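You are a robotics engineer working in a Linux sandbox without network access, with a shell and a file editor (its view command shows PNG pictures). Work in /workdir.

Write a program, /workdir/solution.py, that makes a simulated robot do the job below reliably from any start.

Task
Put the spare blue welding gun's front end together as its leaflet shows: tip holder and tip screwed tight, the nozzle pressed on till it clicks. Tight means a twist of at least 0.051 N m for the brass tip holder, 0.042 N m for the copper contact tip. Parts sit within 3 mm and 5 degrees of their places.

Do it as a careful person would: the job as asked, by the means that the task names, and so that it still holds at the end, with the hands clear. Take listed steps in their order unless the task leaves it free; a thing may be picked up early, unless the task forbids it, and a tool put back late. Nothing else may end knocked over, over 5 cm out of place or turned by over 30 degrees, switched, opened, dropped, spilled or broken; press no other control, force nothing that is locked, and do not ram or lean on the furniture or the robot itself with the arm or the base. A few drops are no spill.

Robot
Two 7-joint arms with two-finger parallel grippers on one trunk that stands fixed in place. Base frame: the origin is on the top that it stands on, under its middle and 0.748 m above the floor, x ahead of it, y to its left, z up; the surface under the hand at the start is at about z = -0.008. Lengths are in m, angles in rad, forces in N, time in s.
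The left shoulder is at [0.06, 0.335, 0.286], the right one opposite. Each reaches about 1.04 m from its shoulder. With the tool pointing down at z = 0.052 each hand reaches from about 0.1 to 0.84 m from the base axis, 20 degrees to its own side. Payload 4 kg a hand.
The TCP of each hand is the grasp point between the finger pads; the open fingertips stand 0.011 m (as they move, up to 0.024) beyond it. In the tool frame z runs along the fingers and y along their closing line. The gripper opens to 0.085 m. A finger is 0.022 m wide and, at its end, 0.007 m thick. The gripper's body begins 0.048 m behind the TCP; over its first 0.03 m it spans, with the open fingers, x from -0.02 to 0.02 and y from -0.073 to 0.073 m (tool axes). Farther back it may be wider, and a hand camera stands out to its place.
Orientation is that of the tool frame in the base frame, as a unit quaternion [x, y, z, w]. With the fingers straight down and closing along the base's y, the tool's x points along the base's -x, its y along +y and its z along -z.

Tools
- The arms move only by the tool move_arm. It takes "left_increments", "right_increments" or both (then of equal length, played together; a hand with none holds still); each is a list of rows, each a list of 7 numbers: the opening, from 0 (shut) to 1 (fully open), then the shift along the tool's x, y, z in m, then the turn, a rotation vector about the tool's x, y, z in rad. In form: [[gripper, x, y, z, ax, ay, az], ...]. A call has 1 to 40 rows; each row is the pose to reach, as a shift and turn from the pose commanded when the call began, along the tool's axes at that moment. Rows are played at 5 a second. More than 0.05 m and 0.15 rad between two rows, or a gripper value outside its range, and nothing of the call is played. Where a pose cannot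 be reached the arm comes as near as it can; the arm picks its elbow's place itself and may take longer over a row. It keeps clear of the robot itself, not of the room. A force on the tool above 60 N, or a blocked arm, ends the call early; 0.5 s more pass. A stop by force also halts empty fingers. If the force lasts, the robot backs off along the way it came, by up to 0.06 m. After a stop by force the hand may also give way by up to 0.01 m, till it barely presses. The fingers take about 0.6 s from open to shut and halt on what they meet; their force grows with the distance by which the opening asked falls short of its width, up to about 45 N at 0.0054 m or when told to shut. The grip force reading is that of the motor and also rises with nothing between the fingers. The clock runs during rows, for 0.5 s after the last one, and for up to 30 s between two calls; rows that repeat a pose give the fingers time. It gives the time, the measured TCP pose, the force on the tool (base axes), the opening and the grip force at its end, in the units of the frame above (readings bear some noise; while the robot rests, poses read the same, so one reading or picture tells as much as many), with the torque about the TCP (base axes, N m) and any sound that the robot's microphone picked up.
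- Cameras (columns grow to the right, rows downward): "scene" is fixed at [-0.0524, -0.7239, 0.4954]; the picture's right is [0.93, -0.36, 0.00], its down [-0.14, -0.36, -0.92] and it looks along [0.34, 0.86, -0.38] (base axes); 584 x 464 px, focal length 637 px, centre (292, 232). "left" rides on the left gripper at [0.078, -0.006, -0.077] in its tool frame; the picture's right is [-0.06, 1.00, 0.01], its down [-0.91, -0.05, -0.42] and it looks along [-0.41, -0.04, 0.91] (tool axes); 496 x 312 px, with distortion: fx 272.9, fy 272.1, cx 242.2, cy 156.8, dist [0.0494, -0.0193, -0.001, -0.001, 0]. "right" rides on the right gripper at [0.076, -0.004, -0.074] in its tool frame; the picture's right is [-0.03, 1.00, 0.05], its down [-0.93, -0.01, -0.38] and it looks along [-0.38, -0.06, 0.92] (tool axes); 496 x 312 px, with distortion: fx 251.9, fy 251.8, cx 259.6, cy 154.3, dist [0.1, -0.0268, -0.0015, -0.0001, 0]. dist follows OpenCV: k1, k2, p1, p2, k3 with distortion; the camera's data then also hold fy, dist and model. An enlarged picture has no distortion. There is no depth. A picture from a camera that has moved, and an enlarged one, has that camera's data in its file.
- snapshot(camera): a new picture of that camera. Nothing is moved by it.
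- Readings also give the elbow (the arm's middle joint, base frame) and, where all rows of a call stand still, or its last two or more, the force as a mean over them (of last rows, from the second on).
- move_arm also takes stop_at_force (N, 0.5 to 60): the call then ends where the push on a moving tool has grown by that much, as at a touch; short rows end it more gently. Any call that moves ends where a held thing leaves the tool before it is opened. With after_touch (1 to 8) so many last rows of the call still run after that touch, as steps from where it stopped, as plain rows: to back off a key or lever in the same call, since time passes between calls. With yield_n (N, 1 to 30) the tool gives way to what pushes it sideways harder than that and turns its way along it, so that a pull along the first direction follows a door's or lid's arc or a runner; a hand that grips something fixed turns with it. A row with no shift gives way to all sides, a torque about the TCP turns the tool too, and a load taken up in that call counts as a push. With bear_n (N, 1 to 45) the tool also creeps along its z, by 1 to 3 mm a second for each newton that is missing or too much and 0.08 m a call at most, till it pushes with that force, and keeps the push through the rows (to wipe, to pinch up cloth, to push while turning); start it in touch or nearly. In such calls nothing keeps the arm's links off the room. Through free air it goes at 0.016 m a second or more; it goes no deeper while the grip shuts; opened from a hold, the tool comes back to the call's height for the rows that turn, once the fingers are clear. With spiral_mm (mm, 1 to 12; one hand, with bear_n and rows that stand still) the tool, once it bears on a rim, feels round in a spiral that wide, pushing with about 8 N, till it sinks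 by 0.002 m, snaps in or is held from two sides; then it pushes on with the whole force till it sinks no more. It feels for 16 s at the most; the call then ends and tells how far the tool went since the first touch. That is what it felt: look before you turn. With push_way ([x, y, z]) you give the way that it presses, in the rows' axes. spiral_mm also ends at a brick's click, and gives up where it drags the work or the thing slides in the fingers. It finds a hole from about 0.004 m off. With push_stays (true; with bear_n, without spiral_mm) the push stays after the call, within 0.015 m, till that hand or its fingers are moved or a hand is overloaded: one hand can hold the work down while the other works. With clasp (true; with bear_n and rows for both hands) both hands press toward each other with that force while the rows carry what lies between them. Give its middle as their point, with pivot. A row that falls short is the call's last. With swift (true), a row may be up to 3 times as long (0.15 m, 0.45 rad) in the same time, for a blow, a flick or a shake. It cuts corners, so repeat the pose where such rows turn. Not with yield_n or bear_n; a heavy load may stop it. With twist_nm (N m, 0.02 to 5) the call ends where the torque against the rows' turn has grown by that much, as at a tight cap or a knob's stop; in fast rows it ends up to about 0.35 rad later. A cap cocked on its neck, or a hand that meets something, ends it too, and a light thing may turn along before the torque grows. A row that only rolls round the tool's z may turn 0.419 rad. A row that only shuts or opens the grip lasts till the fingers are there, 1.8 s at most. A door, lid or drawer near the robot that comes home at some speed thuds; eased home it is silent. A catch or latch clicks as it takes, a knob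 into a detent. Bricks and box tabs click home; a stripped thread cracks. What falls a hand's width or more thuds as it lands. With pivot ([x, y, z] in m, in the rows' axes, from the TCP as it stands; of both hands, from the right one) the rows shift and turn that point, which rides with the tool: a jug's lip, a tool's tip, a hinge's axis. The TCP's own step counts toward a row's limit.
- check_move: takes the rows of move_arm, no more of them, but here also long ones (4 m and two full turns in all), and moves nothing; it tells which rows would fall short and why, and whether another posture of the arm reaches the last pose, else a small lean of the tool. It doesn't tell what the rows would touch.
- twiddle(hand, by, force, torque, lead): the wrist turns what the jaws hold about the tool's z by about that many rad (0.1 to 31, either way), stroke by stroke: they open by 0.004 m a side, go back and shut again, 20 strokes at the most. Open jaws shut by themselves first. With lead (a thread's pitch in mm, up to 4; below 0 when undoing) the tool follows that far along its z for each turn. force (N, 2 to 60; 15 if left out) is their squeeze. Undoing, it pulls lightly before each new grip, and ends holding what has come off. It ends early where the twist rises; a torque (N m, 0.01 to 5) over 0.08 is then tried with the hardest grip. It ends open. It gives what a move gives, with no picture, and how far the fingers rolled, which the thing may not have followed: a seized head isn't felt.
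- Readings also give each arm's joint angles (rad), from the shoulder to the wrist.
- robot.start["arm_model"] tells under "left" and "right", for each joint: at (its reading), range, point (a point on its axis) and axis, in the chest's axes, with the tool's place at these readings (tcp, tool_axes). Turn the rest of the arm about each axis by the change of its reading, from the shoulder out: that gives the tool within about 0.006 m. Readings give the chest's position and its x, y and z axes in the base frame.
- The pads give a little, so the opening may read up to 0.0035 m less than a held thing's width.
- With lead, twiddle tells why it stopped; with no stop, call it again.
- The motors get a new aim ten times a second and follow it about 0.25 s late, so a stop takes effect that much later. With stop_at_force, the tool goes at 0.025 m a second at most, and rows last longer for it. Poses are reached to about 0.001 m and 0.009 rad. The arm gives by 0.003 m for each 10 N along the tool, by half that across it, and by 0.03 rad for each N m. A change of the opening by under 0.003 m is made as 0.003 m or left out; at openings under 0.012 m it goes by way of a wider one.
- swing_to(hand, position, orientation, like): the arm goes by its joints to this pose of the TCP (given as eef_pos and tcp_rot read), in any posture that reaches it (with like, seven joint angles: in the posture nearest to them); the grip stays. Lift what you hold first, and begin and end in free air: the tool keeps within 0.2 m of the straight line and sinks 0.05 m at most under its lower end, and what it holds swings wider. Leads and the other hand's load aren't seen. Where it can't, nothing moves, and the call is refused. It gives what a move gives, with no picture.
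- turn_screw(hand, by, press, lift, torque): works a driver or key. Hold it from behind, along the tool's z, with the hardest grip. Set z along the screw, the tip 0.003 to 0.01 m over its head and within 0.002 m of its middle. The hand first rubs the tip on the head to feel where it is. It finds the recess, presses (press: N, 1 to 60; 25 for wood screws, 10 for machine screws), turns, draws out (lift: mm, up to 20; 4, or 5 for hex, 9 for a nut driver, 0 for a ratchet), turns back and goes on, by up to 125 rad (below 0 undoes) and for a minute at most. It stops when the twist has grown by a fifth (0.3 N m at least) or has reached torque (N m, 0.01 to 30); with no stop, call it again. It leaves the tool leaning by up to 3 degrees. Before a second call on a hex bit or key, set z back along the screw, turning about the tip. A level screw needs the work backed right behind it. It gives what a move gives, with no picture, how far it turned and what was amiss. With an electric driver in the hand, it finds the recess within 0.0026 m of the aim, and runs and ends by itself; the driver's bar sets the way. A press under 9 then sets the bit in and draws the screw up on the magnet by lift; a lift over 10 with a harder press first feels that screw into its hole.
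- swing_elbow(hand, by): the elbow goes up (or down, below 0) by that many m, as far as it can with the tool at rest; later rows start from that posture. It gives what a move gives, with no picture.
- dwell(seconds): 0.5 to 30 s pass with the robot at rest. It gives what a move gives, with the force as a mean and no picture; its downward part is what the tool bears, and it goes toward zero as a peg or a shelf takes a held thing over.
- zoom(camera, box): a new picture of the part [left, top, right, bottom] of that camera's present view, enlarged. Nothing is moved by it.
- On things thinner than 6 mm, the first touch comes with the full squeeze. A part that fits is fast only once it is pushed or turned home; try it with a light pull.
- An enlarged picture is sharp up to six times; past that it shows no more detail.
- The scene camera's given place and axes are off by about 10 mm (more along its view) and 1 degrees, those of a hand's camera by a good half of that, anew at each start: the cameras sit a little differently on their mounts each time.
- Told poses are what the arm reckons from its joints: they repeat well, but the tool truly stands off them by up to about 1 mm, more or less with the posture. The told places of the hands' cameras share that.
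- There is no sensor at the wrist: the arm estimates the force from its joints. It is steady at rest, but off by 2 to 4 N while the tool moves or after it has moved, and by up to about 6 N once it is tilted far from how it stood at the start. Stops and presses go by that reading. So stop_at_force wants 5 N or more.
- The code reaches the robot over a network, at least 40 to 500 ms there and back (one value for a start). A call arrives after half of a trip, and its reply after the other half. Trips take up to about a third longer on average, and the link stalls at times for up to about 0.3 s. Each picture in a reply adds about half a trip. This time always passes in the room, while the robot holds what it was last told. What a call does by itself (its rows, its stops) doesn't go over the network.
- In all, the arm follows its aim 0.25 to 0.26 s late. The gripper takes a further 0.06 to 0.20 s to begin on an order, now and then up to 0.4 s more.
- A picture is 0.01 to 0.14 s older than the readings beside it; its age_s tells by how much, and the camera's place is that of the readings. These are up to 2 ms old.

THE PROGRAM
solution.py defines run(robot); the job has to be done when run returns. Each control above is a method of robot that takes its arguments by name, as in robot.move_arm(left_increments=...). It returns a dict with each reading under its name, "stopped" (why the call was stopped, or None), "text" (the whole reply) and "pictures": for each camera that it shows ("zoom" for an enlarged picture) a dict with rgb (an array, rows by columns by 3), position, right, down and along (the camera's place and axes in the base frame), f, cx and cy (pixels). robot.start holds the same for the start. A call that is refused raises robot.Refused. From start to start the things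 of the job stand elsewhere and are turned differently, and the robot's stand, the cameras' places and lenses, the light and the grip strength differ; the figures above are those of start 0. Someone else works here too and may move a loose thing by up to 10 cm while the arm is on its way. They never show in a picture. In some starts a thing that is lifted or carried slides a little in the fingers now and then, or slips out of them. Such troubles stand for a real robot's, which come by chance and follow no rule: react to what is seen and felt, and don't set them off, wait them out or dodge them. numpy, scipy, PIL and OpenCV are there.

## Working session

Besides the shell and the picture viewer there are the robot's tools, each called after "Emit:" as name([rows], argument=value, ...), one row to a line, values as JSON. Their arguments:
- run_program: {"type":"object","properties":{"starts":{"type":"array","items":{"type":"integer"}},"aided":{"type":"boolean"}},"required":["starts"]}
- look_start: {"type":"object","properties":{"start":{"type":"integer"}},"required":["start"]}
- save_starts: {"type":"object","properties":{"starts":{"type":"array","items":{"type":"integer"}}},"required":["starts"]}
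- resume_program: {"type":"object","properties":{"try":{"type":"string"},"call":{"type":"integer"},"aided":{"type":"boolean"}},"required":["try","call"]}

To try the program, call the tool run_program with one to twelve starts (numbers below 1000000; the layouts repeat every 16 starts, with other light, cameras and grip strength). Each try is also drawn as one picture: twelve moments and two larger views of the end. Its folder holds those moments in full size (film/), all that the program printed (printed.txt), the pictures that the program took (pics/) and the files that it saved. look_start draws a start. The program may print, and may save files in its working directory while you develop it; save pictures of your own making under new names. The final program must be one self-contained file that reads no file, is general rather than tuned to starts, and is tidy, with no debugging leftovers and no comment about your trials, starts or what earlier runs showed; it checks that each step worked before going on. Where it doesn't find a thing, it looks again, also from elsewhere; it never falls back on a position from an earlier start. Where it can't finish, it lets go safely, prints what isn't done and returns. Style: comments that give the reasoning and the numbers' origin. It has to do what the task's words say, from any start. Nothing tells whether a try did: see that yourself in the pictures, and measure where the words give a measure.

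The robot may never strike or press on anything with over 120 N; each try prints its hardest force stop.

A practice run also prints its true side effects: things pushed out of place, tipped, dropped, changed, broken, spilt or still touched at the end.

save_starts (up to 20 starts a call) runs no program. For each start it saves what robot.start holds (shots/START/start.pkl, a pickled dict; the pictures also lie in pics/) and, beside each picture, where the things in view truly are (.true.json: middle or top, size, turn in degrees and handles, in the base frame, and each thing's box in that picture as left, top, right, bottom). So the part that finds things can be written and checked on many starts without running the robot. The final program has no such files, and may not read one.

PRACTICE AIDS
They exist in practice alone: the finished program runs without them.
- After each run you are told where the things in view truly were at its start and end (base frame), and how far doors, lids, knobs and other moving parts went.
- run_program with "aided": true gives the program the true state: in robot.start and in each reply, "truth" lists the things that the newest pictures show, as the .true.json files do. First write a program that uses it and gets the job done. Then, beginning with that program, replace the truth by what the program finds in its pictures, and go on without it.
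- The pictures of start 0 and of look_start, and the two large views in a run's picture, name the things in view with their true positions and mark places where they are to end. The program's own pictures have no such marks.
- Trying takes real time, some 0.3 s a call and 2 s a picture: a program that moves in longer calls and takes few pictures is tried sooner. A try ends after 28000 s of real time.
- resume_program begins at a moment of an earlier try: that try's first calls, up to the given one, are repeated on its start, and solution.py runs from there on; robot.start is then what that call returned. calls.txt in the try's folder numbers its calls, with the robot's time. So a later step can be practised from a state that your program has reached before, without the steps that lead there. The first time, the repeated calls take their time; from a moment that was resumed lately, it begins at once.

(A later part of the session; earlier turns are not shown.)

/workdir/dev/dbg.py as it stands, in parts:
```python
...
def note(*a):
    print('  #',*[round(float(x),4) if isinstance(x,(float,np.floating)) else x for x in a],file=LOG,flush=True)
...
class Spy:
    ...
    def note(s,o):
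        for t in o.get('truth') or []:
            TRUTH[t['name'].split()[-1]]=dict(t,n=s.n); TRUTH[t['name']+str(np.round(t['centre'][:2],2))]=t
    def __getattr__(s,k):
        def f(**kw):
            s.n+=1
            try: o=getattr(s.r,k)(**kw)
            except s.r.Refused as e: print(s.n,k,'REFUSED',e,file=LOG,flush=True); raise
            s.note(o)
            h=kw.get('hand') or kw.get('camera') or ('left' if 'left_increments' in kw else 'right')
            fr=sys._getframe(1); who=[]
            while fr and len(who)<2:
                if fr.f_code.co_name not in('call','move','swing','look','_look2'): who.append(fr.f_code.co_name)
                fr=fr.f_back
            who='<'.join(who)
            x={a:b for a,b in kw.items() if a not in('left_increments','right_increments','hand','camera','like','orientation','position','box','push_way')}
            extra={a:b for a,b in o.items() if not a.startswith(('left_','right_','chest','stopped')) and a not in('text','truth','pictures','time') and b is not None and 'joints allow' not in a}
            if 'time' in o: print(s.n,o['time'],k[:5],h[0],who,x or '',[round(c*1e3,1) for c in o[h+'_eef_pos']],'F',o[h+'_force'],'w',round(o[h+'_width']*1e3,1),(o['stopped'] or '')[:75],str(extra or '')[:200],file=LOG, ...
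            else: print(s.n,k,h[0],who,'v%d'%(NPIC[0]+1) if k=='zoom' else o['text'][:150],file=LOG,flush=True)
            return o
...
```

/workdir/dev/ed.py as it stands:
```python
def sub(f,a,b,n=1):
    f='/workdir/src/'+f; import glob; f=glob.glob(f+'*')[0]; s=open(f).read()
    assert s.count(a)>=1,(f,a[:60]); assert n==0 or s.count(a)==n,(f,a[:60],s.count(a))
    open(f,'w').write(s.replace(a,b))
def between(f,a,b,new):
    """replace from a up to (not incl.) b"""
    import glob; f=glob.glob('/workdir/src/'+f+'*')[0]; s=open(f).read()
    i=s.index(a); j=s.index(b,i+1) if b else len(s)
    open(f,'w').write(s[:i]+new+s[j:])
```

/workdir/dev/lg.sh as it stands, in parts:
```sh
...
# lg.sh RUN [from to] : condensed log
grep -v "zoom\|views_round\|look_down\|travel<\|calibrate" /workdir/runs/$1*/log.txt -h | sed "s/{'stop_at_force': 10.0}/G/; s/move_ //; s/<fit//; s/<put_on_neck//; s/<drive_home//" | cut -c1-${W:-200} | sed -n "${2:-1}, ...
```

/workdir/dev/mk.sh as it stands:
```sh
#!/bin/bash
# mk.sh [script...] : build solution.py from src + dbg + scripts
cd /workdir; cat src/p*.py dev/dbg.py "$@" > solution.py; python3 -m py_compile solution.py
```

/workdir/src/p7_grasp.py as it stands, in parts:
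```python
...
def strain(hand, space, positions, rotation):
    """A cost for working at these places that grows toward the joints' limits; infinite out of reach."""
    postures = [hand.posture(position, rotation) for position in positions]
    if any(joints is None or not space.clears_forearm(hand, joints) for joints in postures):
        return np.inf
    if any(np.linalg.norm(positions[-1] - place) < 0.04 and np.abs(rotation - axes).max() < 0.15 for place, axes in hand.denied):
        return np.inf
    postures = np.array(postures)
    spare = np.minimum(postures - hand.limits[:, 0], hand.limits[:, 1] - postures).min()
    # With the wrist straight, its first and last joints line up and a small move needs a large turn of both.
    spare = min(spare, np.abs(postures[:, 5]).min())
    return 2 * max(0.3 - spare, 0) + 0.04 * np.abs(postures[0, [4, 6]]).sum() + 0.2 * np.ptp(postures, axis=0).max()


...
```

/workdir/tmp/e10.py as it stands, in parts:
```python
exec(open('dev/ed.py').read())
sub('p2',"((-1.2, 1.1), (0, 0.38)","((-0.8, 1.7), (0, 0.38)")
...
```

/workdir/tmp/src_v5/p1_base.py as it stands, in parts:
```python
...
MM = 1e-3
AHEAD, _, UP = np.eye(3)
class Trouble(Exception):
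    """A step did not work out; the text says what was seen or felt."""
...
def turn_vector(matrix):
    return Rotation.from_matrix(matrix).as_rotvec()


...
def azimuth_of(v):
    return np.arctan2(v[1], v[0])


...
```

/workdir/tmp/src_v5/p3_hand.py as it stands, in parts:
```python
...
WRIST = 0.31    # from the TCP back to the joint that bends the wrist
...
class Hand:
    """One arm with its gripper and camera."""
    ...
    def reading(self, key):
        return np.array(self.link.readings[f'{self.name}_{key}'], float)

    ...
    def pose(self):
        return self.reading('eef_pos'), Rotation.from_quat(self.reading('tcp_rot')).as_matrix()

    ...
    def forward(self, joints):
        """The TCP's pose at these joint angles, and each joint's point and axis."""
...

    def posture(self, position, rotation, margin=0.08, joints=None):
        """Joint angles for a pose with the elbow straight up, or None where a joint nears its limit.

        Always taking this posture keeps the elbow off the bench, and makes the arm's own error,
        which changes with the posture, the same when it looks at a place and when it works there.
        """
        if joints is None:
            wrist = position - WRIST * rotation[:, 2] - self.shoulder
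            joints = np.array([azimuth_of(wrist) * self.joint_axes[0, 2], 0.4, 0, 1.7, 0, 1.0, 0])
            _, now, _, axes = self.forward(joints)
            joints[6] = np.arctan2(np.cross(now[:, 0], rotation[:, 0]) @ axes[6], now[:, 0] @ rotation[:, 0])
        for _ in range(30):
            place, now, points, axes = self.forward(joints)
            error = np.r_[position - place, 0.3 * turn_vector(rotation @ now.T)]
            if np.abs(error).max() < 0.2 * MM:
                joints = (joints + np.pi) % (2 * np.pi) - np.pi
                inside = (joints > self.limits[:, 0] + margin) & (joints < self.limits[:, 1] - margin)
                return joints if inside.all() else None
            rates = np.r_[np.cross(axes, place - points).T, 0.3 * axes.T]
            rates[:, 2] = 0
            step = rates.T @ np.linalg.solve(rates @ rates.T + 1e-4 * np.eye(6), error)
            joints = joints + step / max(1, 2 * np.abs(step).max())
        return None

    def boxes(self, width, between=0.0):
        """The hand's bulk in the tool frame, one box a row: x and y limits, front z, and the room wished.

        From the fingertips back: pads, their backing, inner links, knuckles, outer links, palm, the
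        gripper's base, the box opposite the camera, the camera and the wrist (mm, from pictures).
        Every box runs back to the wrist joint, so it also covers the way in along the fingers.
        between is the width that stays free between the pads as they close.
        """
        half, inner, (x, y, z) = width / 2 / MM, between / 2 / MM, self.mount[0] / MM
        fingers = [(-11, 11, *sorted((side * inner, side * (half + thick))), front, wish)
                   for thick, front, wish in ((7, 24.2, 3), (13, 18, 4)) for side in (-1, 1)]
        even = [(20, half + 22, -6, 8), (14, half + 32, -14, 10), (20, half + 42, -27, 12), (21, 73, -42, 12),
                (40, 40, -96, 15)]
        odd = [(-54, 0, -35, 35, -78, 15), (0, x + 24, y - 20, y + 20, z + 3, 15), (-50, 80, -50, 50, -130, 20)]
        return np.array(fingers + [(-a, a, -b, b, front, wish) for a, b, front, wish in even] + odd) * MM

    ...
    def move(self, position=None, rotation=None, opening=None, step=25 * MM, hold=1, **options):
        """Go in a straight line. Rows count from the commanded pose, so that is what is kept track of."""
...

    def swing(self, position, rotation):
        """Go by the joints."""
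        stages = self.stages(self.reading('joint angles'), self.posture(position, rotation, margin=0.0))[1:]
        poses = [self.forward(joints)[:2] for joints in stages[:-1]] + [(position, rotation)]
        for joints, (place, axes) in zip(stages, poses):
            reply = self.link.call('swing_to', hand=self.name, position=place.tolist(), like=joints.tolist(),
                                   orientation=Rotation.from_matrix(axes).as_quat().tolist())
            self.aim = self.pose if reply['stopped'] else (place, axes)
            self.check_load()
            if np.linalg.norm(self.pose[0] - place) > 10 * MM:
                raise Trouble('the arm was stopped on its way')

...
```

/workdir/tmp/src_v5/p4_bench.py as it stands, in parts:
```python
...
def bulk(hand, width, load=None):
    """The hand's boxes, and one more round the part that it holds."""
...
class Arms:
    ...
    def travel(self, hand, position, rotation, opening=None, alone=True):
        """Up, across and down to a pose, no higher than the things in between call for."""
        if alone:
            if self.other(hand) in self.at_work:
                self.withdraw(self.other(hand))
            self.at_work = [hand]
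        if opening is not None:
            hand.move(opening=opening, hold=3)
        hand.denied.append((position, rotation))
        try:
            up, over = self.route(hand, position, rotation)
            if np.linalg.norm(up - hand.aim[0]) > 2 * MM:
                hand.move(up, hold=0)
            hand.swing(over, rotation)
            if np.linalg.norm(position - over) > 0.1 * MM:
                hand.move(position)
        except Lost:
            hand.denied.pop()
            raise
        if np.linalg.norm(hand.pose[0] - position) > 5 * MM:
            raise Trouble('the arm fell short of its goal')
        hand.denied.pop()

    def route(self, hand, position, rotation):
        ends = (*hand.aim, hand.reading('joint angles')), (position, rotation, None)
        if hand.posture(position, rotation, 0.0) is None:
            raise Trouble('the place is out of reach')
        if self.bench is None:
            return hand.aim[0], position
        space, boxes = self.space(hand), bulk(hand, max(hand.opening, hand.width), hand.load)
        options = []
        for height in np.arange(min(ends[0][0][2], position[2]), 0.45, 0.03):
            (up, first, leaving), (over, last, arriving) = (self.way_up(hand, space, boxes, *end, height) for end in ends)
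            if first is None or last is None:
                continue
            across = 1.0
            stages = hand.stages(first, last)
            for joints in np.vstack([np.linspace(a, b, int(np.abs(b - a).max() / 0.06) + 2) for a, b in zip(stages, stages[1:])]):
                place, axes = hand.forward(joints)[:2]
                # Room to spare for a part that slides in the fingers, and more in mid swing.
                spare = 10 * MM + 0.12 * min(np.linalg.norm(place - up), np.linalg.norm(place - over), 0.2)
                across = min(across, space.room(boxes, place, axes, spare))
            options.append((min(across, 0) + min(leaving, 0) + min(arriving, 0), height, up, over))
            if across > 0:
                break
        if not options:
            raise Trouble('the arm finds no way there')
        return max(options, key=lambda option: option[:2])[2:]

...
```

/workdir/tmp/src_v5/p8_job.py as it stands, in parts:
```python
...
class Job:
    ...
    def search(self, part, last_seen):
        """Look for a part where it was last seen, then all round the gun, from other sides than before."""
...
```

```bash
cd /workdir && python3 - <<'EOF'
exec(open('dev/ed.py').read())
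between('p3','    def posture(','    def boxes(','''    def posture(self, position, rotation, margin=0.08, near=None):
        """Joint angles for a pose with the elbow straight up, or None where a joint nears its limit.

        Always taking this posture keeps the elbow off the bench, and makes the arm's own error,
        which changes with the posture, the same when it looks at a place and when it works there.
        near: the angles that the arm comes from. The last joint then stops short of its limit and
        leaves the tool a little rolled; driven on against that limit, the arm would drop its elbow.
        """
        joints = near
        if near is None:
            wrist = position - WRIST * rotation[:, 2] - self.shoulder
            joints = np.array([azimuth_of(wrist) * self.joint_axes[0, 2], 0.4, 0, 1.7, 0, 1.0, 0])
            _, now, _, axes = self.forward(joints)
            joints[6] = np.arctan2(np.cross(now[:, 0], rotation[:, 0]) @ axes[6], now[:, 0] @ rotation[:, 0])
        for _ in range(30):
            place, now, points, axes = self.forward(joints)
            error = np.r_[position - place, 0.3 * turn_vector(rotation @ now.T)]
            if np.abs(error).max() < 0.2 * MM:
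                if near is not None:
                    joints = np.r_[joints[:6], np.clip(joints[6], *0.98 * self.limits[6])]
                joints = (joints + np.pi) % (2 * np.pi) - np.pi
                inside = (joints > self.limits[:, 0] + margin) & (joints < self.limits[:, 1] - margin)
                return joints if inside.all() else None
            rates = np.r_[np.cross(axes, place - points).T, 0.3 * axes.T]
            rates[:, 2] = 0
            step = rates.T @ np.linalg.solve(rates @ rates.T + 1e-4 * np.eye(6), error)
            joints = joints + step / max(1, 2 * np.abs(step).max())
        return None

''')
between('p4','        hand.denied.append((position, rotation))\n        try:',None,'''        hand.denied.append((position, rotation))
        try:
            up, over = self.route(hand, position, rotation)
            if np.linalg.norm(up[0] - hand.aim[0]) > 2 * MM:
                hand.move(*up, hold=0)
            hand.swing(*over)
            hand.move(position, rotation)
        except Lost:
            hand.denied.pop()
            raise
        if np.linalg.norm(hand.pose[0] - position) > 5 * MM:
            raise Trouble('the arm fell short of its goal')
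        hand.denied.pop()

    def route(self, hand, position, rotation):
        """The poses over the hand and over its goal between which it can swing."""
        goal = hand.posture(position, rotation, 0.0)
        if goal is None:
            raise Trouble('the place is out of reach')
        if self.bench is None:
            return hand.aim, (position, rotation)
        ends = (*hand.aim, hand.reading('joint angles'), -0.2), (position, rotation, goal, 0.01)
        space, boxes = self.space(hand), bulk(hand, max(hand.opening, hand.width), hand.load)
        options = []
        for height in np.arange(min(hand.aim[0][2], position[2]), 0.45, 0.03):
            (up, first, leaving), (over, last, arriving) = (self.way_up(hand, space, boxes, *end, height) for end in ends)
            if first is None or last is None:
                continue
            across = 1.0
            stages = hand.stages(first, last)
            for joints in np.vstack([np.linspace(a, b, int(np.abs(b - a).max() / 0.06) + 2) for a, b in zip(stages, stages[1:])]):
                place, axes = hand.forward(joints)[:2]
                # Room to spare for a part that slides in the fingers, and more in mid swing.
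                spare = 10 * MM + 0.12 * min(np.linalg.norm(place - up), np.linalg.norm(place - over), 0.2)
                across = min(across, space.room(boxes, place, axes, spare))
            options.append((min(across, 0) + min(leaving, 0) + min(arriving, 0), height,
                            (up, hand.forward(first)[1]), (over, hand.forward(last)[1])))
            if across > 0:
                break
        if not options:
            raise Trouble('the arm finds no way there')
        return max(options, key=lambda option: option[:2])[2:]

    @staticmethod
    def way_up(hand, space, boxes, position, rotation, joints, margin, height):
        """The roomier way from a pose to that height, straight up or back along the fingers.

        Gives the place and the joint angles at its top, and the room along it.
        """
        rise, best = max(height - position[2], 0), (position, None, -np.inf)
        for top in (position - rotation[:, 2] * rise / max(-rotation[2, 2], 0.6), position + UP * rise):
            top[2] = position[2] + rise
            raised = hand.posture(top, rotation, margin, joints)
            if raised is not None:
                room = min(space.room(boxes, place, rotation) for place in np.linspace(top, position, int(rise / 0.02) + 1))
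                if min(room, 1) >= best[2]:
                    best = top, raised, min(room, 1)
        return best
''')
# swing takes the joints
sub('p3','''    def swing(self, position, rotation):
        """Go by the joints."""
        stages = self.stages(self.reading('joint angles'), self.posture(position, rotation, margin=0.0))[1:]
        poses = [self.forward(joints)[:2] for joints in stages[:-1]] + [(position, rotation)]
        for joints, (place, axes) in zip(stages, poses):
''','''    def swing(self, goal):
        """Go by the joints to these angles."""
        for joints in self.stages(self.reading('joint angles'), goal)[1:]:
            place, axes = self.forward(joints)[:2]
''')
sub('p4','''            up, over = self.route(hand, position, rotation)
            if np.linalg.norm(up[0] - hand.aim[0]) > 2 * MM:
                hand.move(*up, hold=0)
            hand.swing(*over)
''','''            up, first, last = self.route(hand, position, rotation)
            if np.linalg.norm(up - hand.aim[0]) > 2 * MM:
                hand.move(up, hand.forward(first)[1], hold=0)
            hand.swing(last)
''')
sub('p4','''        """The poses over the hand and over its goal between which it can swing."""''','''        """The place to rise to, the joint angles there, and those over the goal to swing to."""''')
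sub('p4','''            return hand.aim, (position, rotation)
''','''            return hand.aim[0], None, goal
''')
sub('p4',"(position, rotation, goal, 0.01)","(position, rotation, goal, 0.0)")
sub('p4',''' + min(arriving, 0), height,
                            (up, hand.forward(first)[1]), (over, hand.forward(last)[1])))''',''' + min(arriving, 0), height, up, first, last))''')
sub('p4','''        return max(options, key=lambda option: option[:2])[2:]''','''        if max(options, key=lambda option: option[:2])[0] < 0: note('TIGHT ROUTE', *max(options, key=lambda option: option[:2])[:2], across, leaving, arriving)
        return max(options, key=lambda option: option[:2])[2:]''')
sub('p7','''    return 2 * max(0.3 - spare, 0) + 0.04 * np.abs(postures[0, [4, 6]]).sum() + 0.2 * np.ptp(postures, axis=0).max()''',
'''    # A joint that sweeps more than a half turn between two of the places would have to pass its limit.
    sweep = np.ptp(postures, axis=0).max()
    return 2 * max(0.3 - spare, 0) + 0.04 * np.abs(postures[0, [4, 6]]).sum() + (0.2 * sweep if sweep < np.pi else np.inf)''')
s=open('dev/dbg.py').read()
s=s.replace("""            if 'time' in o: print(""","""            if 'time' in o and h in HANDS:
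                H=HANDS[h]; q=H.posture(np.array(o[h+'_eef_pos']),Rotation.from_quat(o[h+'_tcp_rot']).as_matrix(),-1)
                d=9 if q is None else np.linalg.norm(H.forward(q)[2][3]-o[h+'_elbow'])
                if d>.06: extra['DRIFT']=(round(float(d),2),o[h+'_elbow'][2],o[h+'_joint angles'])
            if 'time' in o: print(""")
s+='''
HANDS={}; _hi=Hand.__init__
def _hi2(self,link,name): _hi(self,link,name); HANDS[name]=self
Hand.__init__=_hi2
'''
open('dev/dbg.py','w').write(s)
EOF
dev/mk.sh
```

```text
(no output)
```

Emit:
run_program(starts=[80,96,100,101,107,99,104,97], aided=true)

```text
start 80: the program ran to its end; ended at 951 s after 454 calls; force stops 0; side effects: none; picture: runs/032_start80/film.png
truly, at the start (base frame, m): black heat shield middle [0.387, -0.037, 0.013], turned 73.0 degrees; red insulator middle [0.224, -0.095, -0.002], turned 117.0 degrees; white gas diffuser middle [0.433, -0.125, 0.002], turned -10.0 degrees; brass tip holder middle [0.303, -0.12, 0.014], turned 37.0 degrees; copper contact tip middle [0.327, -0.152, 0.014], turned -84.0 degrees; gas nozzle middle [0.372, -0.098, 0.046], turned 149.0 degrees; long steel rib middle [0.376, -0.325, 0.024], turned -84.0 degrees; black leg insert middle [0.472, -0.185, 0.002], turned -117.0 degrees; long steel rib middle [0.341, -0.329, 0.024], turned -84.0 degrees; black leg insert middle [0.511, -0.266, 0.002], turned -54.0 degrees; welding gun leaflet middle [0.586, 0.111, 0.135], turned -83.0 degrees; long steel rib middle [0.305, -0.333, 0.024], turned -84.0 degrees; gun parts board middle [0.323, -0.103, 0.007], turned -84.0 degrees; black leg insert middle [0.461, -0.343, 0.002], turned -83.0 degrees; long steel rib middle [0.269, -0.337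, 0.024], turned -84.0 degrees; long rib comb middle [0.323, -0.331, 0.005], turned -84.0 degrees
truly, at the end (base frame, m): black heat shield middle [0.279, 0.034, 0.112], turned -14.0 degrees; white gas diffuser middle [0.279, 0.034, 0.159], turned 93.0 degrees; brass tip holder middle [0.279, 0.034, 0.159], turned 14.0 degrees; copper contact tip middle [0.279, 0.034, 0.181], turned -3.0 degrees; gas nozzle middle [0.279, 0.033, 0.159], turned 141.0 degrees; rusty dumbbell disc middle [0.219, 0.597, 0.008], turned -129.0 degrees; slotted steel plate middle [0.349, -0.621, -0.005], turned -82.0 degrees; dumbbell grip middle [0.269, 0.43, 0.048], turned -44.0 degrees; dumbbell leaflet middle [0.527, 0.611, 0.135], turned -84.0 degrees
heat shield: in place
insulator: in place
spring: in place
tip holder: in this grip it cannot be brought to the neck
tip holder: in place
diffuser: in place
contact tip: in place
nozzle: in place
cpu 83 pics 137

start 96: the program ran to its end; ended at 805 s after 405 calls; force stops 0; side effects: none; picture: runs/032_start96/film.png
truly, at the start (base frame, m): black heat shield middle [0.387, -0.037, 0.013], turned 73.0 degrees; red insulator middle [0.224, -0.095, -0.002], turned 117.0 degrees; nozzle spring middle [0.193, -0.014, -0.001], turned 146.0 degrees; white gas diffuser middle [0.433, -0.125, 0.002], turned -10.0 degrees; brass tip holder middle [0.303, -0.12, 0.014], turned 37.0 degrees; copper contact tip middle [0.327, -0.152, 0.014], turned -84.0 degrees; gas nozzle middle [0.372, -0.098, 0.046], turned 149.0 degrees; long steel rib middle [0.376, -0.325, 0.024], turned -84.0 degrees; long steel rib middle [0.341, -0.329, 0.024], turned -84.0 degrees; welding gun leaflet middle [0.586, 0.111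, 0.135], turned -83.0 degrees; black leg insert middle [0.472, -0.185, 0.002], turned -117.0 degrees; long steel rib middle [0.305, -0.333, 0.024], turned -84.0 degrees; black leg insert middle [0.511, -0.266, 0.002], turned -54.0 degrees; long steel rib middle [0.269, -0.337, 0.024], turned -84.0 degrees; black leg insert middle [0.461, -0.343, 0.002], turned -83.0 degrees; gun parts board middle [0.323, -0.103, 0.007], turned -84.0 degrees
truly, at the end (base frame, m): black heat shield middle [0.279, 0.034, 0.112], turned -17.0 degrees; red insulator middle [0.279, 0.035, 0.125], turned 98.0 degrees; nozzle spring middle [0.279, 0.034, 0.138], turned -176.0 degrees; white gas diffuser middle [0.279, 0.034, 0.159], turned -34.0 degrees; brass tip holder middle [0.279, 0.034, 0.159], turned 2.0 degrees; copper contact tip middle [0.279, 0.034, 0.181], turned -10.0 degrees; gas nozzle middle [0.279, 0.034, 0.159], turned 136.0 degrees; rusty dumbbell disc middle [0.219, 0.597, 0.008], turned -129.0 degrees; slotted steel plate middle [0.349, -0.621, -0.005], turned -82.0 degrees; dumbbell grip middle [0.269, 0.43, 0.048], turned -44.0 degrees; dumbbell leaflet middle [0.527, 0.611, 0.135], turned -84.0 degrees
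heat shield: in place
insulator: in place
spring: in place
tip holder: in place
diffuser: in place
contact tip: in place
nozzle: in place
cpu 72 pics 126

start 100: the program ran to its end; ended at 1268 s after 542 calls; force stops 0; side effects: none; picture: runs/032_start100/film.png
truly, at the start (base frame, m): black heat shield middle [0.121, -0.01, 0.005], turned -160.0 degrees; red insulator middle [0.141, 0.055, 0.004], turned -94.0 degrees; nozzle spring middle [0.346, 0.014, 0.018], turned -98.0 degrees; white gas diffuser middle [0.1, -0.089, 0.008], turned 90.0 degrees; brass tip holder middle [0.293, -0.031, 0.019], turned 89.0 degrees; copper contact tip middle [0.327, -0.086, 0.02], turned -65.0 degrees; gas nozzle middle [0.36, -0.043, 0.051], turned 122.0 degrees; welding gun leaflet middle [0.543, -0.005, 0.138], turned -93.0 degrees; black leg insert middle [0.338, -0.168, 0.007], turned -103.0 degrees; black leg insert middle [0.375, -0.277, 0.007], turned -71.0 degrees; gun parts board middle [0.306, -0.041, 0.013], turned -65.0 degrees; hand guard middle [0.262, 0.31, 0.003], turned -93.0 degrees; dumbbell grip middle [0.314, 0.458, 0.052], turned -99.0 degrees; black leg insert middle [0.386, -0.346, 0.007], turned -66.0 degrees; hand guard middle [0.308, 0.376, 0.003], turned -128.0 degrees; long steel rib middle [0.247, -0.318, 0.026], turned -89.0 degrees
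truly, at the end (base frame, m): black heat shield middle [0.232, 0.058, 0.118], turned -86.0 degrees; nozzle spring middle [0.232, 0.058, 0.143], turned -157.0 degrees; white gas diffuser middle [0.232, 0.058, 0.164], turned 95.0 degrees; brass tip holder middle [0.232, 0.058, 0.164], turned 149.0 degrees; copper contact tip middle [0.232, 0.058, 0.187], turned 66.0 degrees; gas nozzle middle [0.232, 0.059, 0.165], turned 136.0 degrees; rusty dumbbell disc middle [0.29, 0.594, 0.012], turned -44.0 degrees; slotted steel plate middle [0.229, -0.611, 0.001], turned -92.0 degrees; dumbbell grip middle [0.314, 0.458, 0.052], turned -99.0 degrees; welding table leaflet middle [0.511, -0.613, 0.138], turned -93.0 degrees
heat shield: in place
insulator: in place
spring: in place
tip holder: it is no longer where it was seen
tip holder: the arm fell short of its goal
tip holder: in place
diffuser: in place
contact tip: in place
nozzle: in place
cpu 132 pics 153

start 101: the program ran to its end; ended at 1004 s after 469 calls; force stops 0; side effects: none; picture: runs/032_start101/film.png
truly, at the start (base frame, m): black heat shield middle [0.256, 0.236, -0.001], turned -76.0 degrees; red insulator middle [0.154, 0.238, -0.002], turned -42.0 degrees; nozzle spring middle [0.107, 0.036, -0.002], turned -113.0 degrees; white gas diffuser middle [0.345, 0.042, 0.002], turned 35.0 degrees; brass tip holder middle [0.236, 0.124, 0.013], turned 33.0 degrees; copper contact tip middle [0.235, 0.051, 0.014], turned -89.0 degrees; gas nozzle middle [0.285, 0.103, 0.047], turned 9.0 degrees; black leg insert middle [0.411, 0.011, 0.001], turned -33.0 degrees; black leg insert middle [0.42, -0.078, 0.001], turned -71.0 degrees; gun parts board middle [0.234, 0.102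, 0.007], turned -89.0 degrees; long steel rib middle [0.288, -0.127, 0.022], turned -86.0 degrees; welding gun leaflet middle [0.446, 0.313, 0.124], turned -96.0 degrees; long steel rib middle [0.254, -0.129, 0.022], turned -86.0 degrees; black leg insert middle [0.427, -0.149, 0.001], turned -67.0 degrees; long steel rib middle [0.219, -0.132, 0.022], turned -86.0 degrees; long rib comb middle [0.236, -0.131, 0.004], turned -86.0 degrees
truly, at the end (base frame, m): black heat shield middle [0.204, 0.234, 0.115], turned -5.0 degrees; white gas diffuser middle [0.204, 0.234, 0.163], turned 8.0 degrees; copper contact tip middle [0.204, 0.234, 0.186], turned 70.0 degrees; gas nozzle middle [0.204, 0.235, 0.164], turned 18.0 degrees; dumbbell grip middle [0.209, 0.682, 0.044], turned -65.0 degrees; dumbbell leaflet middle [0.463, 0.794, 0.124], turned -73.0 degrees
heat shield: in place
insulator: in place
spring: in place
tip holder: in place
diffuser: in place
contact tip: in place
nozzle: in place
cpu 117 pics 131

start 107: the program ran to its end; ended at 1828 s after 1103 calls; force stops 0; side effects: none; picture: runs/032_start107/film.png
truly, at the start (base frame, m): black heat shield middle [0.233, -0.01, -0.002], turned -10.0 degrees; red insulator middle [0.231, 0.035, -0.003], turned -89.0 degrees; nozzle spring middle [0.377, -0.189, -0.002], turned -6.0 degrees; white gas diffuser middle [0.197, -0.174, 0.001], turned -104.0 degrees; brass tip holder middle [0.333, -0.114, 0.013], turned -127.0 degrees; copper contact tip middle [0.318, -0.134, 0.014], turned -94.0 degrees; gas nozzle middle [0.372, -0.085, 0.047], turned -128.0 degrees; black leg insert middle [0.418, -0.287, 0.0], turned -94.0 degrees; black leg insert middle [0.423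, -0.215, 0.0], turned -94.0 degrees; long steel rib middle [0.339, -0.316, 0.022], turned -94.0 degrees; black leg insert middle [0.423, -0.367, 0.0], turned -93.0 degrees; long steel rib middle [0.304, -0.313, 0.022], turned -94.0 degrees; long steel rib middle [0.269, -0.311, 0.022], turned -94.0 degrees; black leg insert middle [0.414, -0.439, 0.0], turned -95.0 degrees; long rib comb middle [0.286, -0.312, 0.003], turned -94.0 degrees; long steel rib middle [0.233, -0.309, 0.022], turned -94.0 degrees
truly, at the end (base frame, m): black heat shield middle [0.304, 0.052, 0.117], turned 128.0 degrees; red insulator middle [0.304, 0.052, 0.13], turned 16.0 degrees; nozzle spring middle [0.304, 0.052, 0.144], turned 40.0 degrees; white gas diffuser middle [0.305, 0.052, 0.166], turned -107.0 degrees; brass tip holder middle [0.304, 0.052, 0.166], turned -40.0 degrees; copper contact tip middle [0.304, 0.052, 0.189], turned 160.0 degrees; gas nozzle middle [0.305, 0.052, 0.166], turned -111.0 degrees; rusty dumbbell disc middle [0.275, 0.624, 0.006], turned -45.0 degrees; slotted steel plate middle [0.253, -0.601, -0.006], turned -99.0 degrees
heat shield: in place
insulator: in place
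spring: it is nowhere to be seen
spring: it is nowhere to be seen
spring: it is nowhere to be seen
spring: in place
tip holder: in place
diffuser: in place
contact tip: in place
nozzle: in place
cpu 371 pics 469

start 99: the program ran to its end; ended at 2022 s after 936 calls; force stops 0; side effects: none; picture: runs/032_start99/film.png
truly, at the start (base frame, m): black heat shield middle [0.366, -0.359, 0.015], turned -103.0 degrees; red insulator middle [0.385, -0.199, -0.001], turned -134.0 degrees; nozzle spring middle [0.191, -0.359, 0.0], turned -120.0 degrees; white gas diffuser middle [0.333, -0.208, 0.002], turned -86.0 degrees; brass tip holder middle [0.317, -0.315, 0.022], turned 140.0 degrees; copper contact tip middle [0.309, -0.352, 0.016], turned -86.0 degrees; gas nozzle middle [0.358, -0.296, 0.05], turned 101.0 degrees; welding gun leaflet middle [0.579, -0.183, 0.133], turned -94.0 degrees; long steel rib middle [0.318, -0.531, 0.025], turned -86.0 degrees; long steel rib middle [0.354, -0.529, 0.025], turned -86.0 degrees; long steel rib middle [0.283, -0.534, 0.025], turned -86.0 degrees; long steel rib middle [0.247, -0.536, 0.025], turned -86.0 degrees; long rib comb middle [0.3, -0.532, 0.005], turned -86.0 degrees; hand guard middle [0.279, 0.058, -0.001], turned -40.0 degrees; black leg insert middle [0.428, -0.49, 0.003], turned -86.0 degrees; black leg insert middle [0.423, -0.418, 0.003], turned -86.0 degrees
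truly, at the end (base frame, m): black heat shield middle [0.271, -0.17, 0.121], turned -99.0 degrees; red insulator middle [0.272, -0.171, 0.135], turned -123.0 degrees; copper contact tip middle [0.272, -0.17, 0.195], turned -92.0 degrees; gas nozzle middle [0.272, -0.17, 0.172], turned 105.0 degrees; long steel rib middle [0.247, -0.536, 0.025], turned -86.0 degrees; long steel rib middle [0.283, -0.534, 0.025], turned -86.0 degrees; long steel rib middle [0.318, -0.531, 0.025], turned -86.0 degrees; long steel rib middle [0.354, -0.529, 0.025], turned -86.0 degrees; long rib comb middle [0.3, -0.532, 0.005], turned -86.0 degrees
heat shield: in place
insulator: in place
spring: it is nowhere to be seen
spring: in place
tip holder: in place
diffuser: the fingers did not close on it
diffuser: it does not go onto the neck
diffuser: in place
contact tip: in place
nozzle: in place
cpu 358 pics 321

start 104: the program ran to its end; ended at 996 s after 447 calls; force stops 0; side effects: none; picture: runs/032_start104/film.png
truly, at the start (base frame, m): black heat shield middle [0.481, 0.028, 0.009], turned -88.0 degrees; red insulator middle [0.274, 0.251, 0.003], turned 80.0 degrees; nozzle spring middle [0.244, 0.056, 0.003], turned 69.0 degrees; white gas diffuser middle [0.381, 0.208, 0.007], turned -1.0 degrees; brass tip holder middle [0.377, 0.087, 0.024], turned 146.0 degrees; copper contact tip middle [0.391, 0.047, 0.019], turned -93.0 degrees; gas nozzle middle [0.442, 0.093, 0.05], turned -149.0 degrees; hand guard middle [0.415, 0.449, 0.003], turned -43.0 degrees; dumbbell grip middle [0.376, 0.604, 0.052], turned -95.0 degrees; black leg insert middle [0.458, -0.097, 0.006], turned -75.0 degrees; black leg insert middle [0.445, -0.025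, 0.006], turned -96.0 degrees; black leg insert middle [0.473, -0.165, 0.006], turned -68.0 degrees; welding gun leaflet middle [0.644, 0.307, 0.125], turned -97.0 degrees; hand guard middle [0.445, 0.592, 0.003], turned -59.0 degrees; long steel rib middle [0.277, -0.089, 0.027], turned -40.0 degrees; thick brass washer middle [0.263, 0.475, 0.002], turned -146.0 degrees
truly, at the end (base frame, m): black heat shield middle [0.338, 0.251, 0.115], turned -36.0 degrees; white gas diffuser middle [0.338, 0.251, 0.161], turned -19.0 degrees; brass tip holder middle [0.338, 0.251, 0.161], turned -169.0 degrees; copper contact tip middle [0.338, 0.251, 0.183], turned -37.0 degrees; gas nozzle middle [0.338, 0.251, 0.161], turned -136.0 degrees; dumbbell grip middle [0.376, 0.604, 0.052], turned -95.0 degrees; timing sprocket middle [0.249, 0.657, 0.009], turned -153.0 degrees
heat shield: in place
insulator: in place
spring: in place
tip holder: it is no longer where it was seen
tip holder: in place
diffuser: in place
contact tip: in place
nozzle: in place
cpu 98 pics 141

start 97: the program ran to its end; ended at 877 s after 428 calls; force stops 0; side effects: none; picture: runs/032_start97/film.png
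truly, at the start (base frame, m): black heat shield middle [0.16, 0.026, 0.0], turned 7.0 degrees; red insulator middle [0.383, 0.031, -0.001], turned -95.0 degrees; nozzle spring middle [0.171, 0.065, -0.001], turned -12.0 degrees; white gas diffuser middle [0.232, 0.114, 0.002], turned 160.0 degrees; brass tip holder middle [0.269, 0.009, 0.021], turned -94.0 degrees; copper contact tip middle [0.287, -0.03, 0.015], turned -93.0 degrees; gas nozzle middle [0.341, 0.019, 0.048], turned 82.0 degrees; hand guard middle [0.281, 0.354, -0.001], turned -49.0 degrees; dumbbell leaflet middle [0.6, 0.695, 0.122], turned -83.0 degrees; welding gun leaflet middle [0.557, 0.095, 0.122], turned -88.0 degrees; black leg insert middle [0.397, -0.099, 0.002], turned -104.0 degrees; gun parts board middle [0.29, 0.021, 0.008], turned -93.0 degrees; long steel rib middle [0.312, -0.212, 0.025], turned -93.0 degrees; long steel rib middle [0.275, -0.21, 0.025], turned -93.0 degrees; black leg insert middle [0.419, -0.189, 0.002], turned -118.0 degrees; thick brass washer middle [0.184, 0.39, -0.003], turned -110.0 degrees
truly, at the end (base frame, m): black heat shield middle [0.272, 0.156, 0.117], turned -12.0 degrees; copper contact tip middle [0.272, 0.156, 0.188], turned 36.0 degrees; gas nozzle middle [0.272, 0.156, 0.166], turned 96.0 degrees; dumbbell grip middle [0.325, 0.581, 0.046], turned -88.0 degrees; rusty dumbbell disc middle [0.269, 0.728, 0.007], turned -107.0 degrees
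heat shield: in place
insulator: in place
spring: in place
tip holder: in place
diffuser: in place
contact tip: in place
nozzle: in place
cpu 82 pics 125
```

```bash
cd /workdir && cat > dev/chk.sh <<'EOF'
#!/bin/bash
# chk.sh RUN : leaning, drift, tight routes, stops
cd /workdir
for f in runs/$1_*/log.txt; do grep -m1 -H "leant\|hardest press" $f | cut -c6-230; grep -H "TIGHT ROUTE\|REFUSED\|out of reach" $f | cut -c6-200; 
grep "DRIFT" $f | python3 -c "
import sys,re
L=[(float(re.search(r'DRIFT.: \(([\d.]+), ([\d.]+)',l).group(2)),float(re.search(r'DRIFT.: \(([\d.]+)',l).group(1)),l) for l in sys.stdin if re.search(r'DRIFT.: \(([\d.]+), ([\d.]+)',l)]
if L: print('$f'[5:17],'drifts',len(L),'max',max(x[1] for x in L),'lowest elbow',min(L)[0],' '.join(max(L,key=lambda x:x[1])[2].split()[:5]))"
done
EOF
chmod +x dev/chk.sh; dev/chk.sh 032; grep -h "confirm spring" runs/032_start107/log.txt | grep -c .; grep -h "confirm spring" runs/032_start107/log.txt runs/032_start99/log.txt | awk -F'gap' '{split($2,a,/[][ ]+/); if (a[2]^2+a[3]^2<100) print}' | cut -c1-170; grep -B6 "fell short" runs/032_start100/log.txt | cut -c1-330
```

```text
032_start100/log.txt:304 590.5 move_ l travel<put_on_neck  [247.9, 118.4, 119.8] F [-1.6, 2.9, 1.3] w 12.8 stopped in row 10 (left hand): the arm was blocked (forearm on something ou {'the left forearm leant on something, up 
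032_start100/log.txt:  # TIGHT ROUTE -2.1564 0.329 0.7133 1 -2.1564
032_start100/log.txt:  # TIGHT ROUTE -4.017 0.389 -0.0976 -3.9367 1
032_start100/log.txt:  # TIGHT ROUTE -0.2 0.0906 0.1511 -0.2 1
032_start100/log.txt:  # TIGHT ROUTE -2.104 0.1843 0.9439 -2.104 1
032_start100 drifts 2 max 0.12 lowest elbow 0.6541 383 817.9 twidd r screw<drive_home
032_start101/log.txt:  # TIGHT ROUTE -4.1121 0.329 -1.4954 1 -inf
032_start101/log.txt:45 76.6 move_ r measure_gun<__init__  [158.1, 247.0, 208.8] F [0.4, -0.9, 0.2] w 85.2  {'right hand out of reach, approached as far as the arm can': 'row 1 (row 1: the arm wo
032_start101/log.txt:  # TIGHT ROUTE -3.4108 0.4188 -2.1179 -inf 1
032_start101/log.txt:47 80.4 move_ r travel<withdraw  [157.9, 247.0, 208.8] F [0.4, -0.8, 0.2] w 85.2  {'right hand out of reach, approached as far as the arm can': 'row 1 (row 1: the arm would m
032_start101/log.txt:  # TIGHT ROUTE -2.1699 0.3384 -2.1699 1 -inf
032_start101/log.txt:  # TIGHT ROUTE -0.1293 0.256 0.1203 -0.1293 1
032_start101/log.txt:  # TIGHT ROUTE -23.7355 0.0938 -23.7355 -inf 1
032_start101/log.txt:  # TIGHT ROUTE -1.9339 0.3859 -1.9339 -inf 1
032_start101/log.txt:  # TIGHT ROUTE -1.4196 0.2881 -1.5518 1 -inf
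032_start101/log.txt:  # TIGHT ROUTE -0.2 0.131 0.0968 -0.2 1
032_start101/log.txt:  # TIGHT ROUTE -0.3333 0.1159 0.7783 -0.3333 1
032_start101/log.txt:  # TIGHT ROUTE -2.2525 0.1811 0.0626 -2.2525 1
032_start101/log.txt:  # TIGHT ROUTE -1.4441 0.3261 -1.6199 -inf 1
032_start101 drifts 13 max 0.14 lowest elbow 0.5451 165 276.5 move_ r views_round<measure_part
032_start104/log.txt:  # TIGHT ROUTE -1.792 0.3307 1.0 1 -1.792
032_start104/log.txt:  # TIGHT ROUTE -25.6654 0.2107 -23.3227 -inf 1
032_start104/log.txt:  # TIGHT ROUTE -0.2 0.2011 0.8724 -0.2 1
032_start104/log.txt:  # TIGHT ROUTE -3.4198 0.3066 -3.4198 1 -inf
032_start104/log.txt:  # TIGHT ROUTE -0.2 0.1246 0.2453 -0.2 1
032_start104/log.txt:  # TIGHT ROUTE -0.2 0.1686 0.675 -0.2 1
032_start104/log.txt:  # TIGHT ROUTE -0.3333 0.0902 0.7542 -0.3333 1
032_start104/log.txt:  # TIGHT ROUTE -2.0626 0.1829 1.0 -2.0626 1
032_start107/log.txt:  # TIGHT ROUTE -0.8944 0.3293 1.0 -0.8944 1
032_start107/log.txt:  # TIGHT ROUTE -0.9432 0.36 -1.0083 1 -inf
032_start107/log.txt:  # TIGHT ROUTE -0.2 0.1882 0.9179 -0.2 1
032_start107/log.txt:  # TIGHT ROUTE -0.1017 0.0696 1.0 -0.1017 1
032_start107/log.txt:  # TIGHT ROUTE -0.3333 0.0843 1.0 -0.3333 1
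032_start107/log.txt:  # TIGHT ROUTE -2.3854 0.1805 1.0 -2.3854 1
032_start107 drifts 12 max 0.31 lowest elbow 0.551 1046 1670.8 twidd l screw<drive_home
032_start80/log.txt:  # TIGHT ROUTE -0.0869 0.1018 1.0 -0.0869 1
032_start80/log.txt:  # TIGHT ROUTE -0.3333 0.0859 1.0 -0.3333 1
032_start80/log.txt:  # TIGHT ROUTE -2.1568 0.1794 1.0 -2.1568 1
032_start80/ drifts 10 max 0.3 lowest elbow 0.5551 397 784.5 twidd l screw<drive_home
032_start96/log.txt:  # TIGHT ROUTE -0.2 0.1028 1.0 -0.2 1
032_start96/log.txt:  # TIGHT ROUTE -0.3333 0.0853 1.0 -0.3333 1
032_start96/log.txt:  # TIGHT ROUTE -2.1782 0.179 1.0 -2.1782 1
032_start96/ drifts 10 max 0.3 lowest elbow 0.5531 348 640.7 twidd l screw<drive_home
032_start97/log.txt:  # TIGHT ROUTE -0.9277 0.331 1.0 1 -0.9277
032_start97/log.txt:  # TIGHT ROUTE -2.8825 0.331 1.0 -2.8825 1
032_start97/log.txt:  # TIGHT ROUTE -0.2 0.1616 1.0 -0.2 1
032_start97/log.txt:  # TIGHT ROUTE -0.3333 0.1214 0.3637 -0.3333 1
032_start97/log.txt:  # TIGHT ROUTE -0.2 0.0734 0.2859 -0.2 1
032_start97/log.txt:  # TIGHT ROUTE -0.3333 0.1172 0.4432 -0.3333 1
032_start97/log.txt:  # TIGHT ROUTE -2.3399 0.182 0.4911 -2.3399 1
032_start97/ drifts 5 max 0.13 lowest elbow 0.5571 266 450.7 twidd r screw<drive_home
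032_start99/log.txt:  # TIGHT ROUTE -0.6348 0.3333 1.0 1 -0.6348
032_start99/log.txt:  # TIGHT ROUTE -2.3324 0.3333 1.0 -2.3324 1
032_start99/log.txt:  # TIGHT ROUTE -0.003 0.1605 -0.003 1 -inf
032_start99/log.txt:  # TIGHT ROUTE -3.9506 0.0775 -4.2713 -inf 1
032_start99/log.txt:  # TIGHT ROUTE -0.2 0.093 0.7304 -0.2 1
032_start99/log.txt:  # TIGHT ROUTE -1.7633 0.1705 -1.7633 1 -inf
032_start99/log.txt:  # TIGHT ROUTE -2.4723 0.2288 -2.2874 -inf 1
032_start99/log.txt:  # TIGHT ROUTE -0.06 0.2494 1.0 -0.06 1
032_start99/log.txt:  # TIGHT ROUTE -0.06 0.2496 1.0 -0.06 1
032_start99/log.txt:  # TIGHT ROUTE -0.06 0.2587 1.0 -0.06 1
032_start99/log.txt:  # TIGHT ROUTE -0.06 0.2409 1.0 -0.06 1
032_start99/log.txt:  # TIGHT ROUTE -0.199 0.0731 0.9583 -0.199 1
032_start99/log.txt:  # TIGHT ROUTE -0.2 0.0905 0.4906 -0.2 1
032_start99/log.txt:  # TIGHT ROUTE -2.3568 0.1846 1.0 -2.3568 1
032_start99/ drifts 5 max 0.15 lowest elbow 0.5701 507 954.1 twidd l screw<drive_home
144
  # confirm spring 0 0.5713 0.9944 0.4277 [ 0.3791 -0.187  -0.0012] [0. 0. 1.] gap [2.1 2.  0.8] tilt 0
  # confirm spring 0 0.1765 0.9821 -0.1794 [0.4814 0.0587 0.0031] [ 0.5855  0.7572 -0.2896] gap [ 1.4 -1.3  4.1] tilt 90
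  # confirm spring 0 0.285 0.9886 1.0 [0.4818 0.0619 0.0045] [ 0.8339 -0.5172  0.1929] gap [1.8 1.9 5.5] tilt 90
  # confirm spring 0 0.2342 0.9168 0.1393 [ 0.4816  0.0584 -0.0012] [ 0.3906 -0.1302  0.9113] gap [ 1.6 -1.6 -0.2] tilt 90
  # confirm spring 0 0.3446 0.992 0.0634 [0.4803 0.0599 0.0011] [-0.7229  0.6909  0.    ] gap [ 0.3 -0.1  2.1] tilt 90
  # confirm spring 0 0.174 0.9177 -0.1568 [0.4809 0.059  0.0018] [ 0.5344  0.8221 -0.1962] gap [ 0.9 -1.   2.8] tilt 90
  # confirm spring 0 0.268 0.9841 0.0646 [0.4798 0.0609 0.0021] [0.1583 0.475  0.8657] gap [-0.2  0.9  3.1] tilt 90
  # confirm spring 0 0.2989 0.8884 0.1911 [0.483  0.0597 0.0036] [ 0.4391 -0.5096  0.7399] gap [ 3.  -0.3  4.6] tilt 90
  # confirm spring 0 0.377 0.9945 1.0 [0.4809 0.0608 0.0022] [-0.7362  0.6767  0.    ] gap [0.9 0.8 3.2] tilt 90
  # confirm spring 0 0.5204 0.9983 0.4502 [ 0.1913 -0.358   0.0005] [0. 0. 1.] gap [0.3 1.  0.5] tilt 0
  # confirm spring 0 0.1213 0.9285 0.1656 [ 0.2818 -0.2021  0.0039] [ 0.294  -0.0998  0.9506] gap [-1.2 -0.1  1.9] tilt 90
  # confirm spring 0 0.3546 0.9378 1.0 [ 0.2824 -0.2013 -0.0004] [-0.8123  0.5833  0.    ] gap [-0.6  0.7 -2.4] tilt 90
299 568.2 move_ l pick_up<fit  [173.2, -78.0, 47.6] F [1.5, 1.8, 1.1] w 12.8  
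300 571.7 move_ l travel<put_on_neck  [172.7, -77.5, 317.7] F [0.9, 0.7, -1.2] w 12.8  
301 577.0 swing l travel<put_on_neck  [189.0, 86.3, 231.4] F [0.2, 0.0, -1.2] w 12.8  
302 582.4 swing l travel<put_on_neck  [158.8, 122.1, 252.7] F [-1.2, 2.8, 0.5] w 12.8  
303 587.6 swing l travel<put_on_neck  [249.7, 120.3, 317.8] F [-0.5, 1.1, 1.6] w 12.8  
304 590.5 move_ l travel<put_on_neck  [247.9, 118.4, 119.8] F [-1.6, 2.9, 1.3] w 12.8 stopped in row 10 (left hand): the arm was blocked (forearm on something ou {'the left forearm leant on something, up to 65 N': '', 'hardest press of base, trunk or arm so far': '65 N', 'stops so far': 1}
  # TROUBLE tip holder the arm fell short of its goal
```

```bash
cd /workdir && f() { grep -v "zoom\|# plan\|# pegs\|# fitted\|# confirm" runs/032_start$1/log.txt | grep -B$3 -A$4 "$2" | sed "s/{'stop_at_force': 10.0}/G/; s/move_ //; s/ F \[[^]]*\]//; s/{'DRIFT.*//" | cut -c1-150; echo ======; }; f 101 "ROUTE -23" 5 6; f 101 "ROUTE -4.1" 1 14; f 104 "ROUTE -25" 3 5; f 99 "ROUTE -3.95" 5 4; f 97 "ROUTE -0.92" 1 8; f 97 "ROUTE -2.88" 3 3; grep "^45 \|^47 " runs/032_start101/log.txt | cut -c90-400
```

```text
258 436.1 r travel<set_down  [297.6, 353.9, 46.8] w 19.2  
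259 438.5 r lower<set_down G [297.7, 354.1, 21.1] w 19.2  
260 440.6 r release<set_down  [298.0, 354.2, 20.4] w 29.3  
261 442.4 r release<set_down  [298.0, 354.2, 64.1] w 29.3  
  # grasp tip holder left cost 1.6146 room 0.9487 w 0.013 0.0273 az -1.8987 lean 0.3142 mid [ 3.7489 -0.     22.3251] True
  # TIGHT ROUTE -23.7355 0.0938 -23.7355 -inf 1
262 445.6 r travel<withdraw  [297.5, 353.7, 93.1] w 29.3  
263 449.0 swing r travel<withdraw  [449.9, 82.5, 208.6] w 29.3  
264 451.5 swing r travel<withdraw  [449.6, -285.6, 305.8] w 29.3  
265 453.9 swing r travel<withdraw  [449.5, -575.1, 378.6] w 29.3  
266 456.2 swing r travel<withdraw  [236.0, -672.0, 420.2] w 29.3  
267 457.1 r travel<withdraw  [236.4, -672.0, 420.0] w 29.3  
======
35 60.7 l travel<withdraw  [233.8, 673.9, 419.9] w 84.8  
  # TIGHT ROUTE -4.1121 0.329 -1.4954 1 -inf
36 63.1 swing r travel<measure_gun  [446.7, -535.5, 407.6] w 85.2  
37 65.4 swing r travel<measure_gun  [450.1, -273.8, 387.5] w 85.2  
38 67.7 swing r travel<measure_gun  [449.9, 24.3, 360.6] w 85.2  
39 70.1 swing r travel<measure_gun  [203.9, 233.3, 328.4] w 85.2  
40 71.9 r travel<measure_gun  [203.9, 233.2, 208.6] w 85.2  
41 73.5 r measure_gun<__init__  [252.2, 221.1, 209.1] w 85.2  
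43 75.6 r measure_gun<__init__  [155.0, 245.5, 209.0] w 85.2  
45 76.6 r measure_gun<__init__  [158.1, 247.0, 208.8] w 85.2  {'right hand out of reach, approached as far as the arm can': 'row 1 (row 1: the arm wou
  # neck [0.2043 0.235  0.1098] 1.0165 0.6598
  # TIGHT ROUTE -3.4108 0.4188 -2.1179 -inf 1
47 80.4 r travel<withdraw  [157.9, 247.0, 208.8] w 85.2  {'right hand out of reach, approached as far as the arm can': 'row 1 (row 1: the arm would me
48 82.8 swing r travel<withdraw  [447.2, 51.8, 272.1] w 85.2  
49 85.2 swing r travel<withdraw  [450.1, -254.2, 328.3] w 85.2  
50 87.8 swing r travel<withdraw  [448.9, -531.4, 378.2] w 85.2  
======
41 82.4 r measure_gun<__init__  [292.9, 271.6, 210.6] w 85.2  
43 84.6 r measure_gun<__init__  [357.3, 290.9, 211.1] w 85.2  
  # neck [0.338  0.2511 0.1093] 0.9686 0.6117
  # TIGHT ROUTE -25.6654 0.2107 -23.3227 -inf 1
45 91.5 swing r travel<withdraw  [449.7, -101.7, 312.2] w 85.2  
46 94.9 swing r travel<withdraw  [449.4, -509.8, 384.8] w 85.2  
47 97.6 swing r travel<withdraw  [233.5, -673.6, 419.8] w 85.2  
48 98.7 r travel<withdraw  [233.9, -673.6, 419.6] w 85.2  
49 101.0 swing l travel<look_down  [405.2, 605.6, 393.9] w 85.2  
======
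415 720.2 l pick_up<fit  [275.3, -232.4, 69.9] w 26.4  
416 723.6 l pick_up<fit G [280.9, -209.6, 25.5] w 26.4  
417 726.0 l pick_up<fit  [280.4, -210.0, 26.3] w 14.4  
418 727.9 l pick_up<fit  [280.4, -209.7, 47.6] w 14.4  
  # grasp spring left cost 0.9704 room 0.9285 w 0.0184 0.0264 az 0.1185 lean 0.3142 mid [-0.  0. 20.] True
  # TIGHT ROUTE -3.9506 0.0775 -4.2713 -inf 1
419 732.4 l travel<set_down  [280.3, -209.6, 77.0] w 14.4  
420 734.9 swing l travel<set_down  [199.7, -204.1, 71.5] w 14.4  
421 737.5 swing l travel<set_down  [118.7, -135.9, 77.5] w 14.4  
422 738.9 l travel<set_down  [119.2, -135.9, 52.3] w 14.4  
======
35 60.5 l travel<withdraw  [234.6, 673.2, 419.7] w 85.3  
  # TIGHT ROUTE -0.9277 0.331 1.0 1 -0.9277
36 63.2 swing r travel<measure_gun  [450.1, -476.5, 396.6] w 85.3  
37 66.0 swing r travel<measure_gun  [449.8, -136.9, 366.1] w 85.3  
38 68.5 swing r travel<measure_gun  [271.3, 156.1, 330.4] w 85.3  
39 70.3 r travel<measure_gun  [271.8, 155.4, 210.6] w 85.3  
40 71.8 r measure_gun<__init__  [317.7, 135.8, 210.8] w 85.3  
42 73.7 r measure_gun<__init__  [225.9, 174.6, 210.7] w 85.3  
44 75.4 r measure_gun<__init__  [289.2, 197.1, 210.6] w 85.3  
  # neck [0.2714 0.156  0.1099] 1.0238 0.6663
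======
42 73.7 r measure_gun<__init__  [225.9, 174.6, 210.7] w 85.3  
44 75.4 r measure_gun<__init__  [289.2, 197.1, 210.6] w 85.3  
  # neck [0.2714 0.156  0.1099] 1.0238 0.6663
  # TIGHT ROUTE -2.8825 0.331 1.0 -2.8825 1
46 80.2 r travel<withdraw  [289.2, 196.4, 331.3] w 85.3  
47 82.9 swing r travel<withdraw  [449.9, -125.3, 372.2] w 85.3  
48 85.8 swing r travel<withdraw  [449.4, -483.1, 401.3] w 85.3  
======
right hand out of reach, approached as far as the arm can': 'row 1 (row 1: the arm would meet the other arm; short by 0.02 m and 0.0 rad)'}
 hand out of reach, approached as far as the arm can': 'row 1 (row 1: the arm would meet the other arm; short by 0.023 m and 0.0 rad)'}
```

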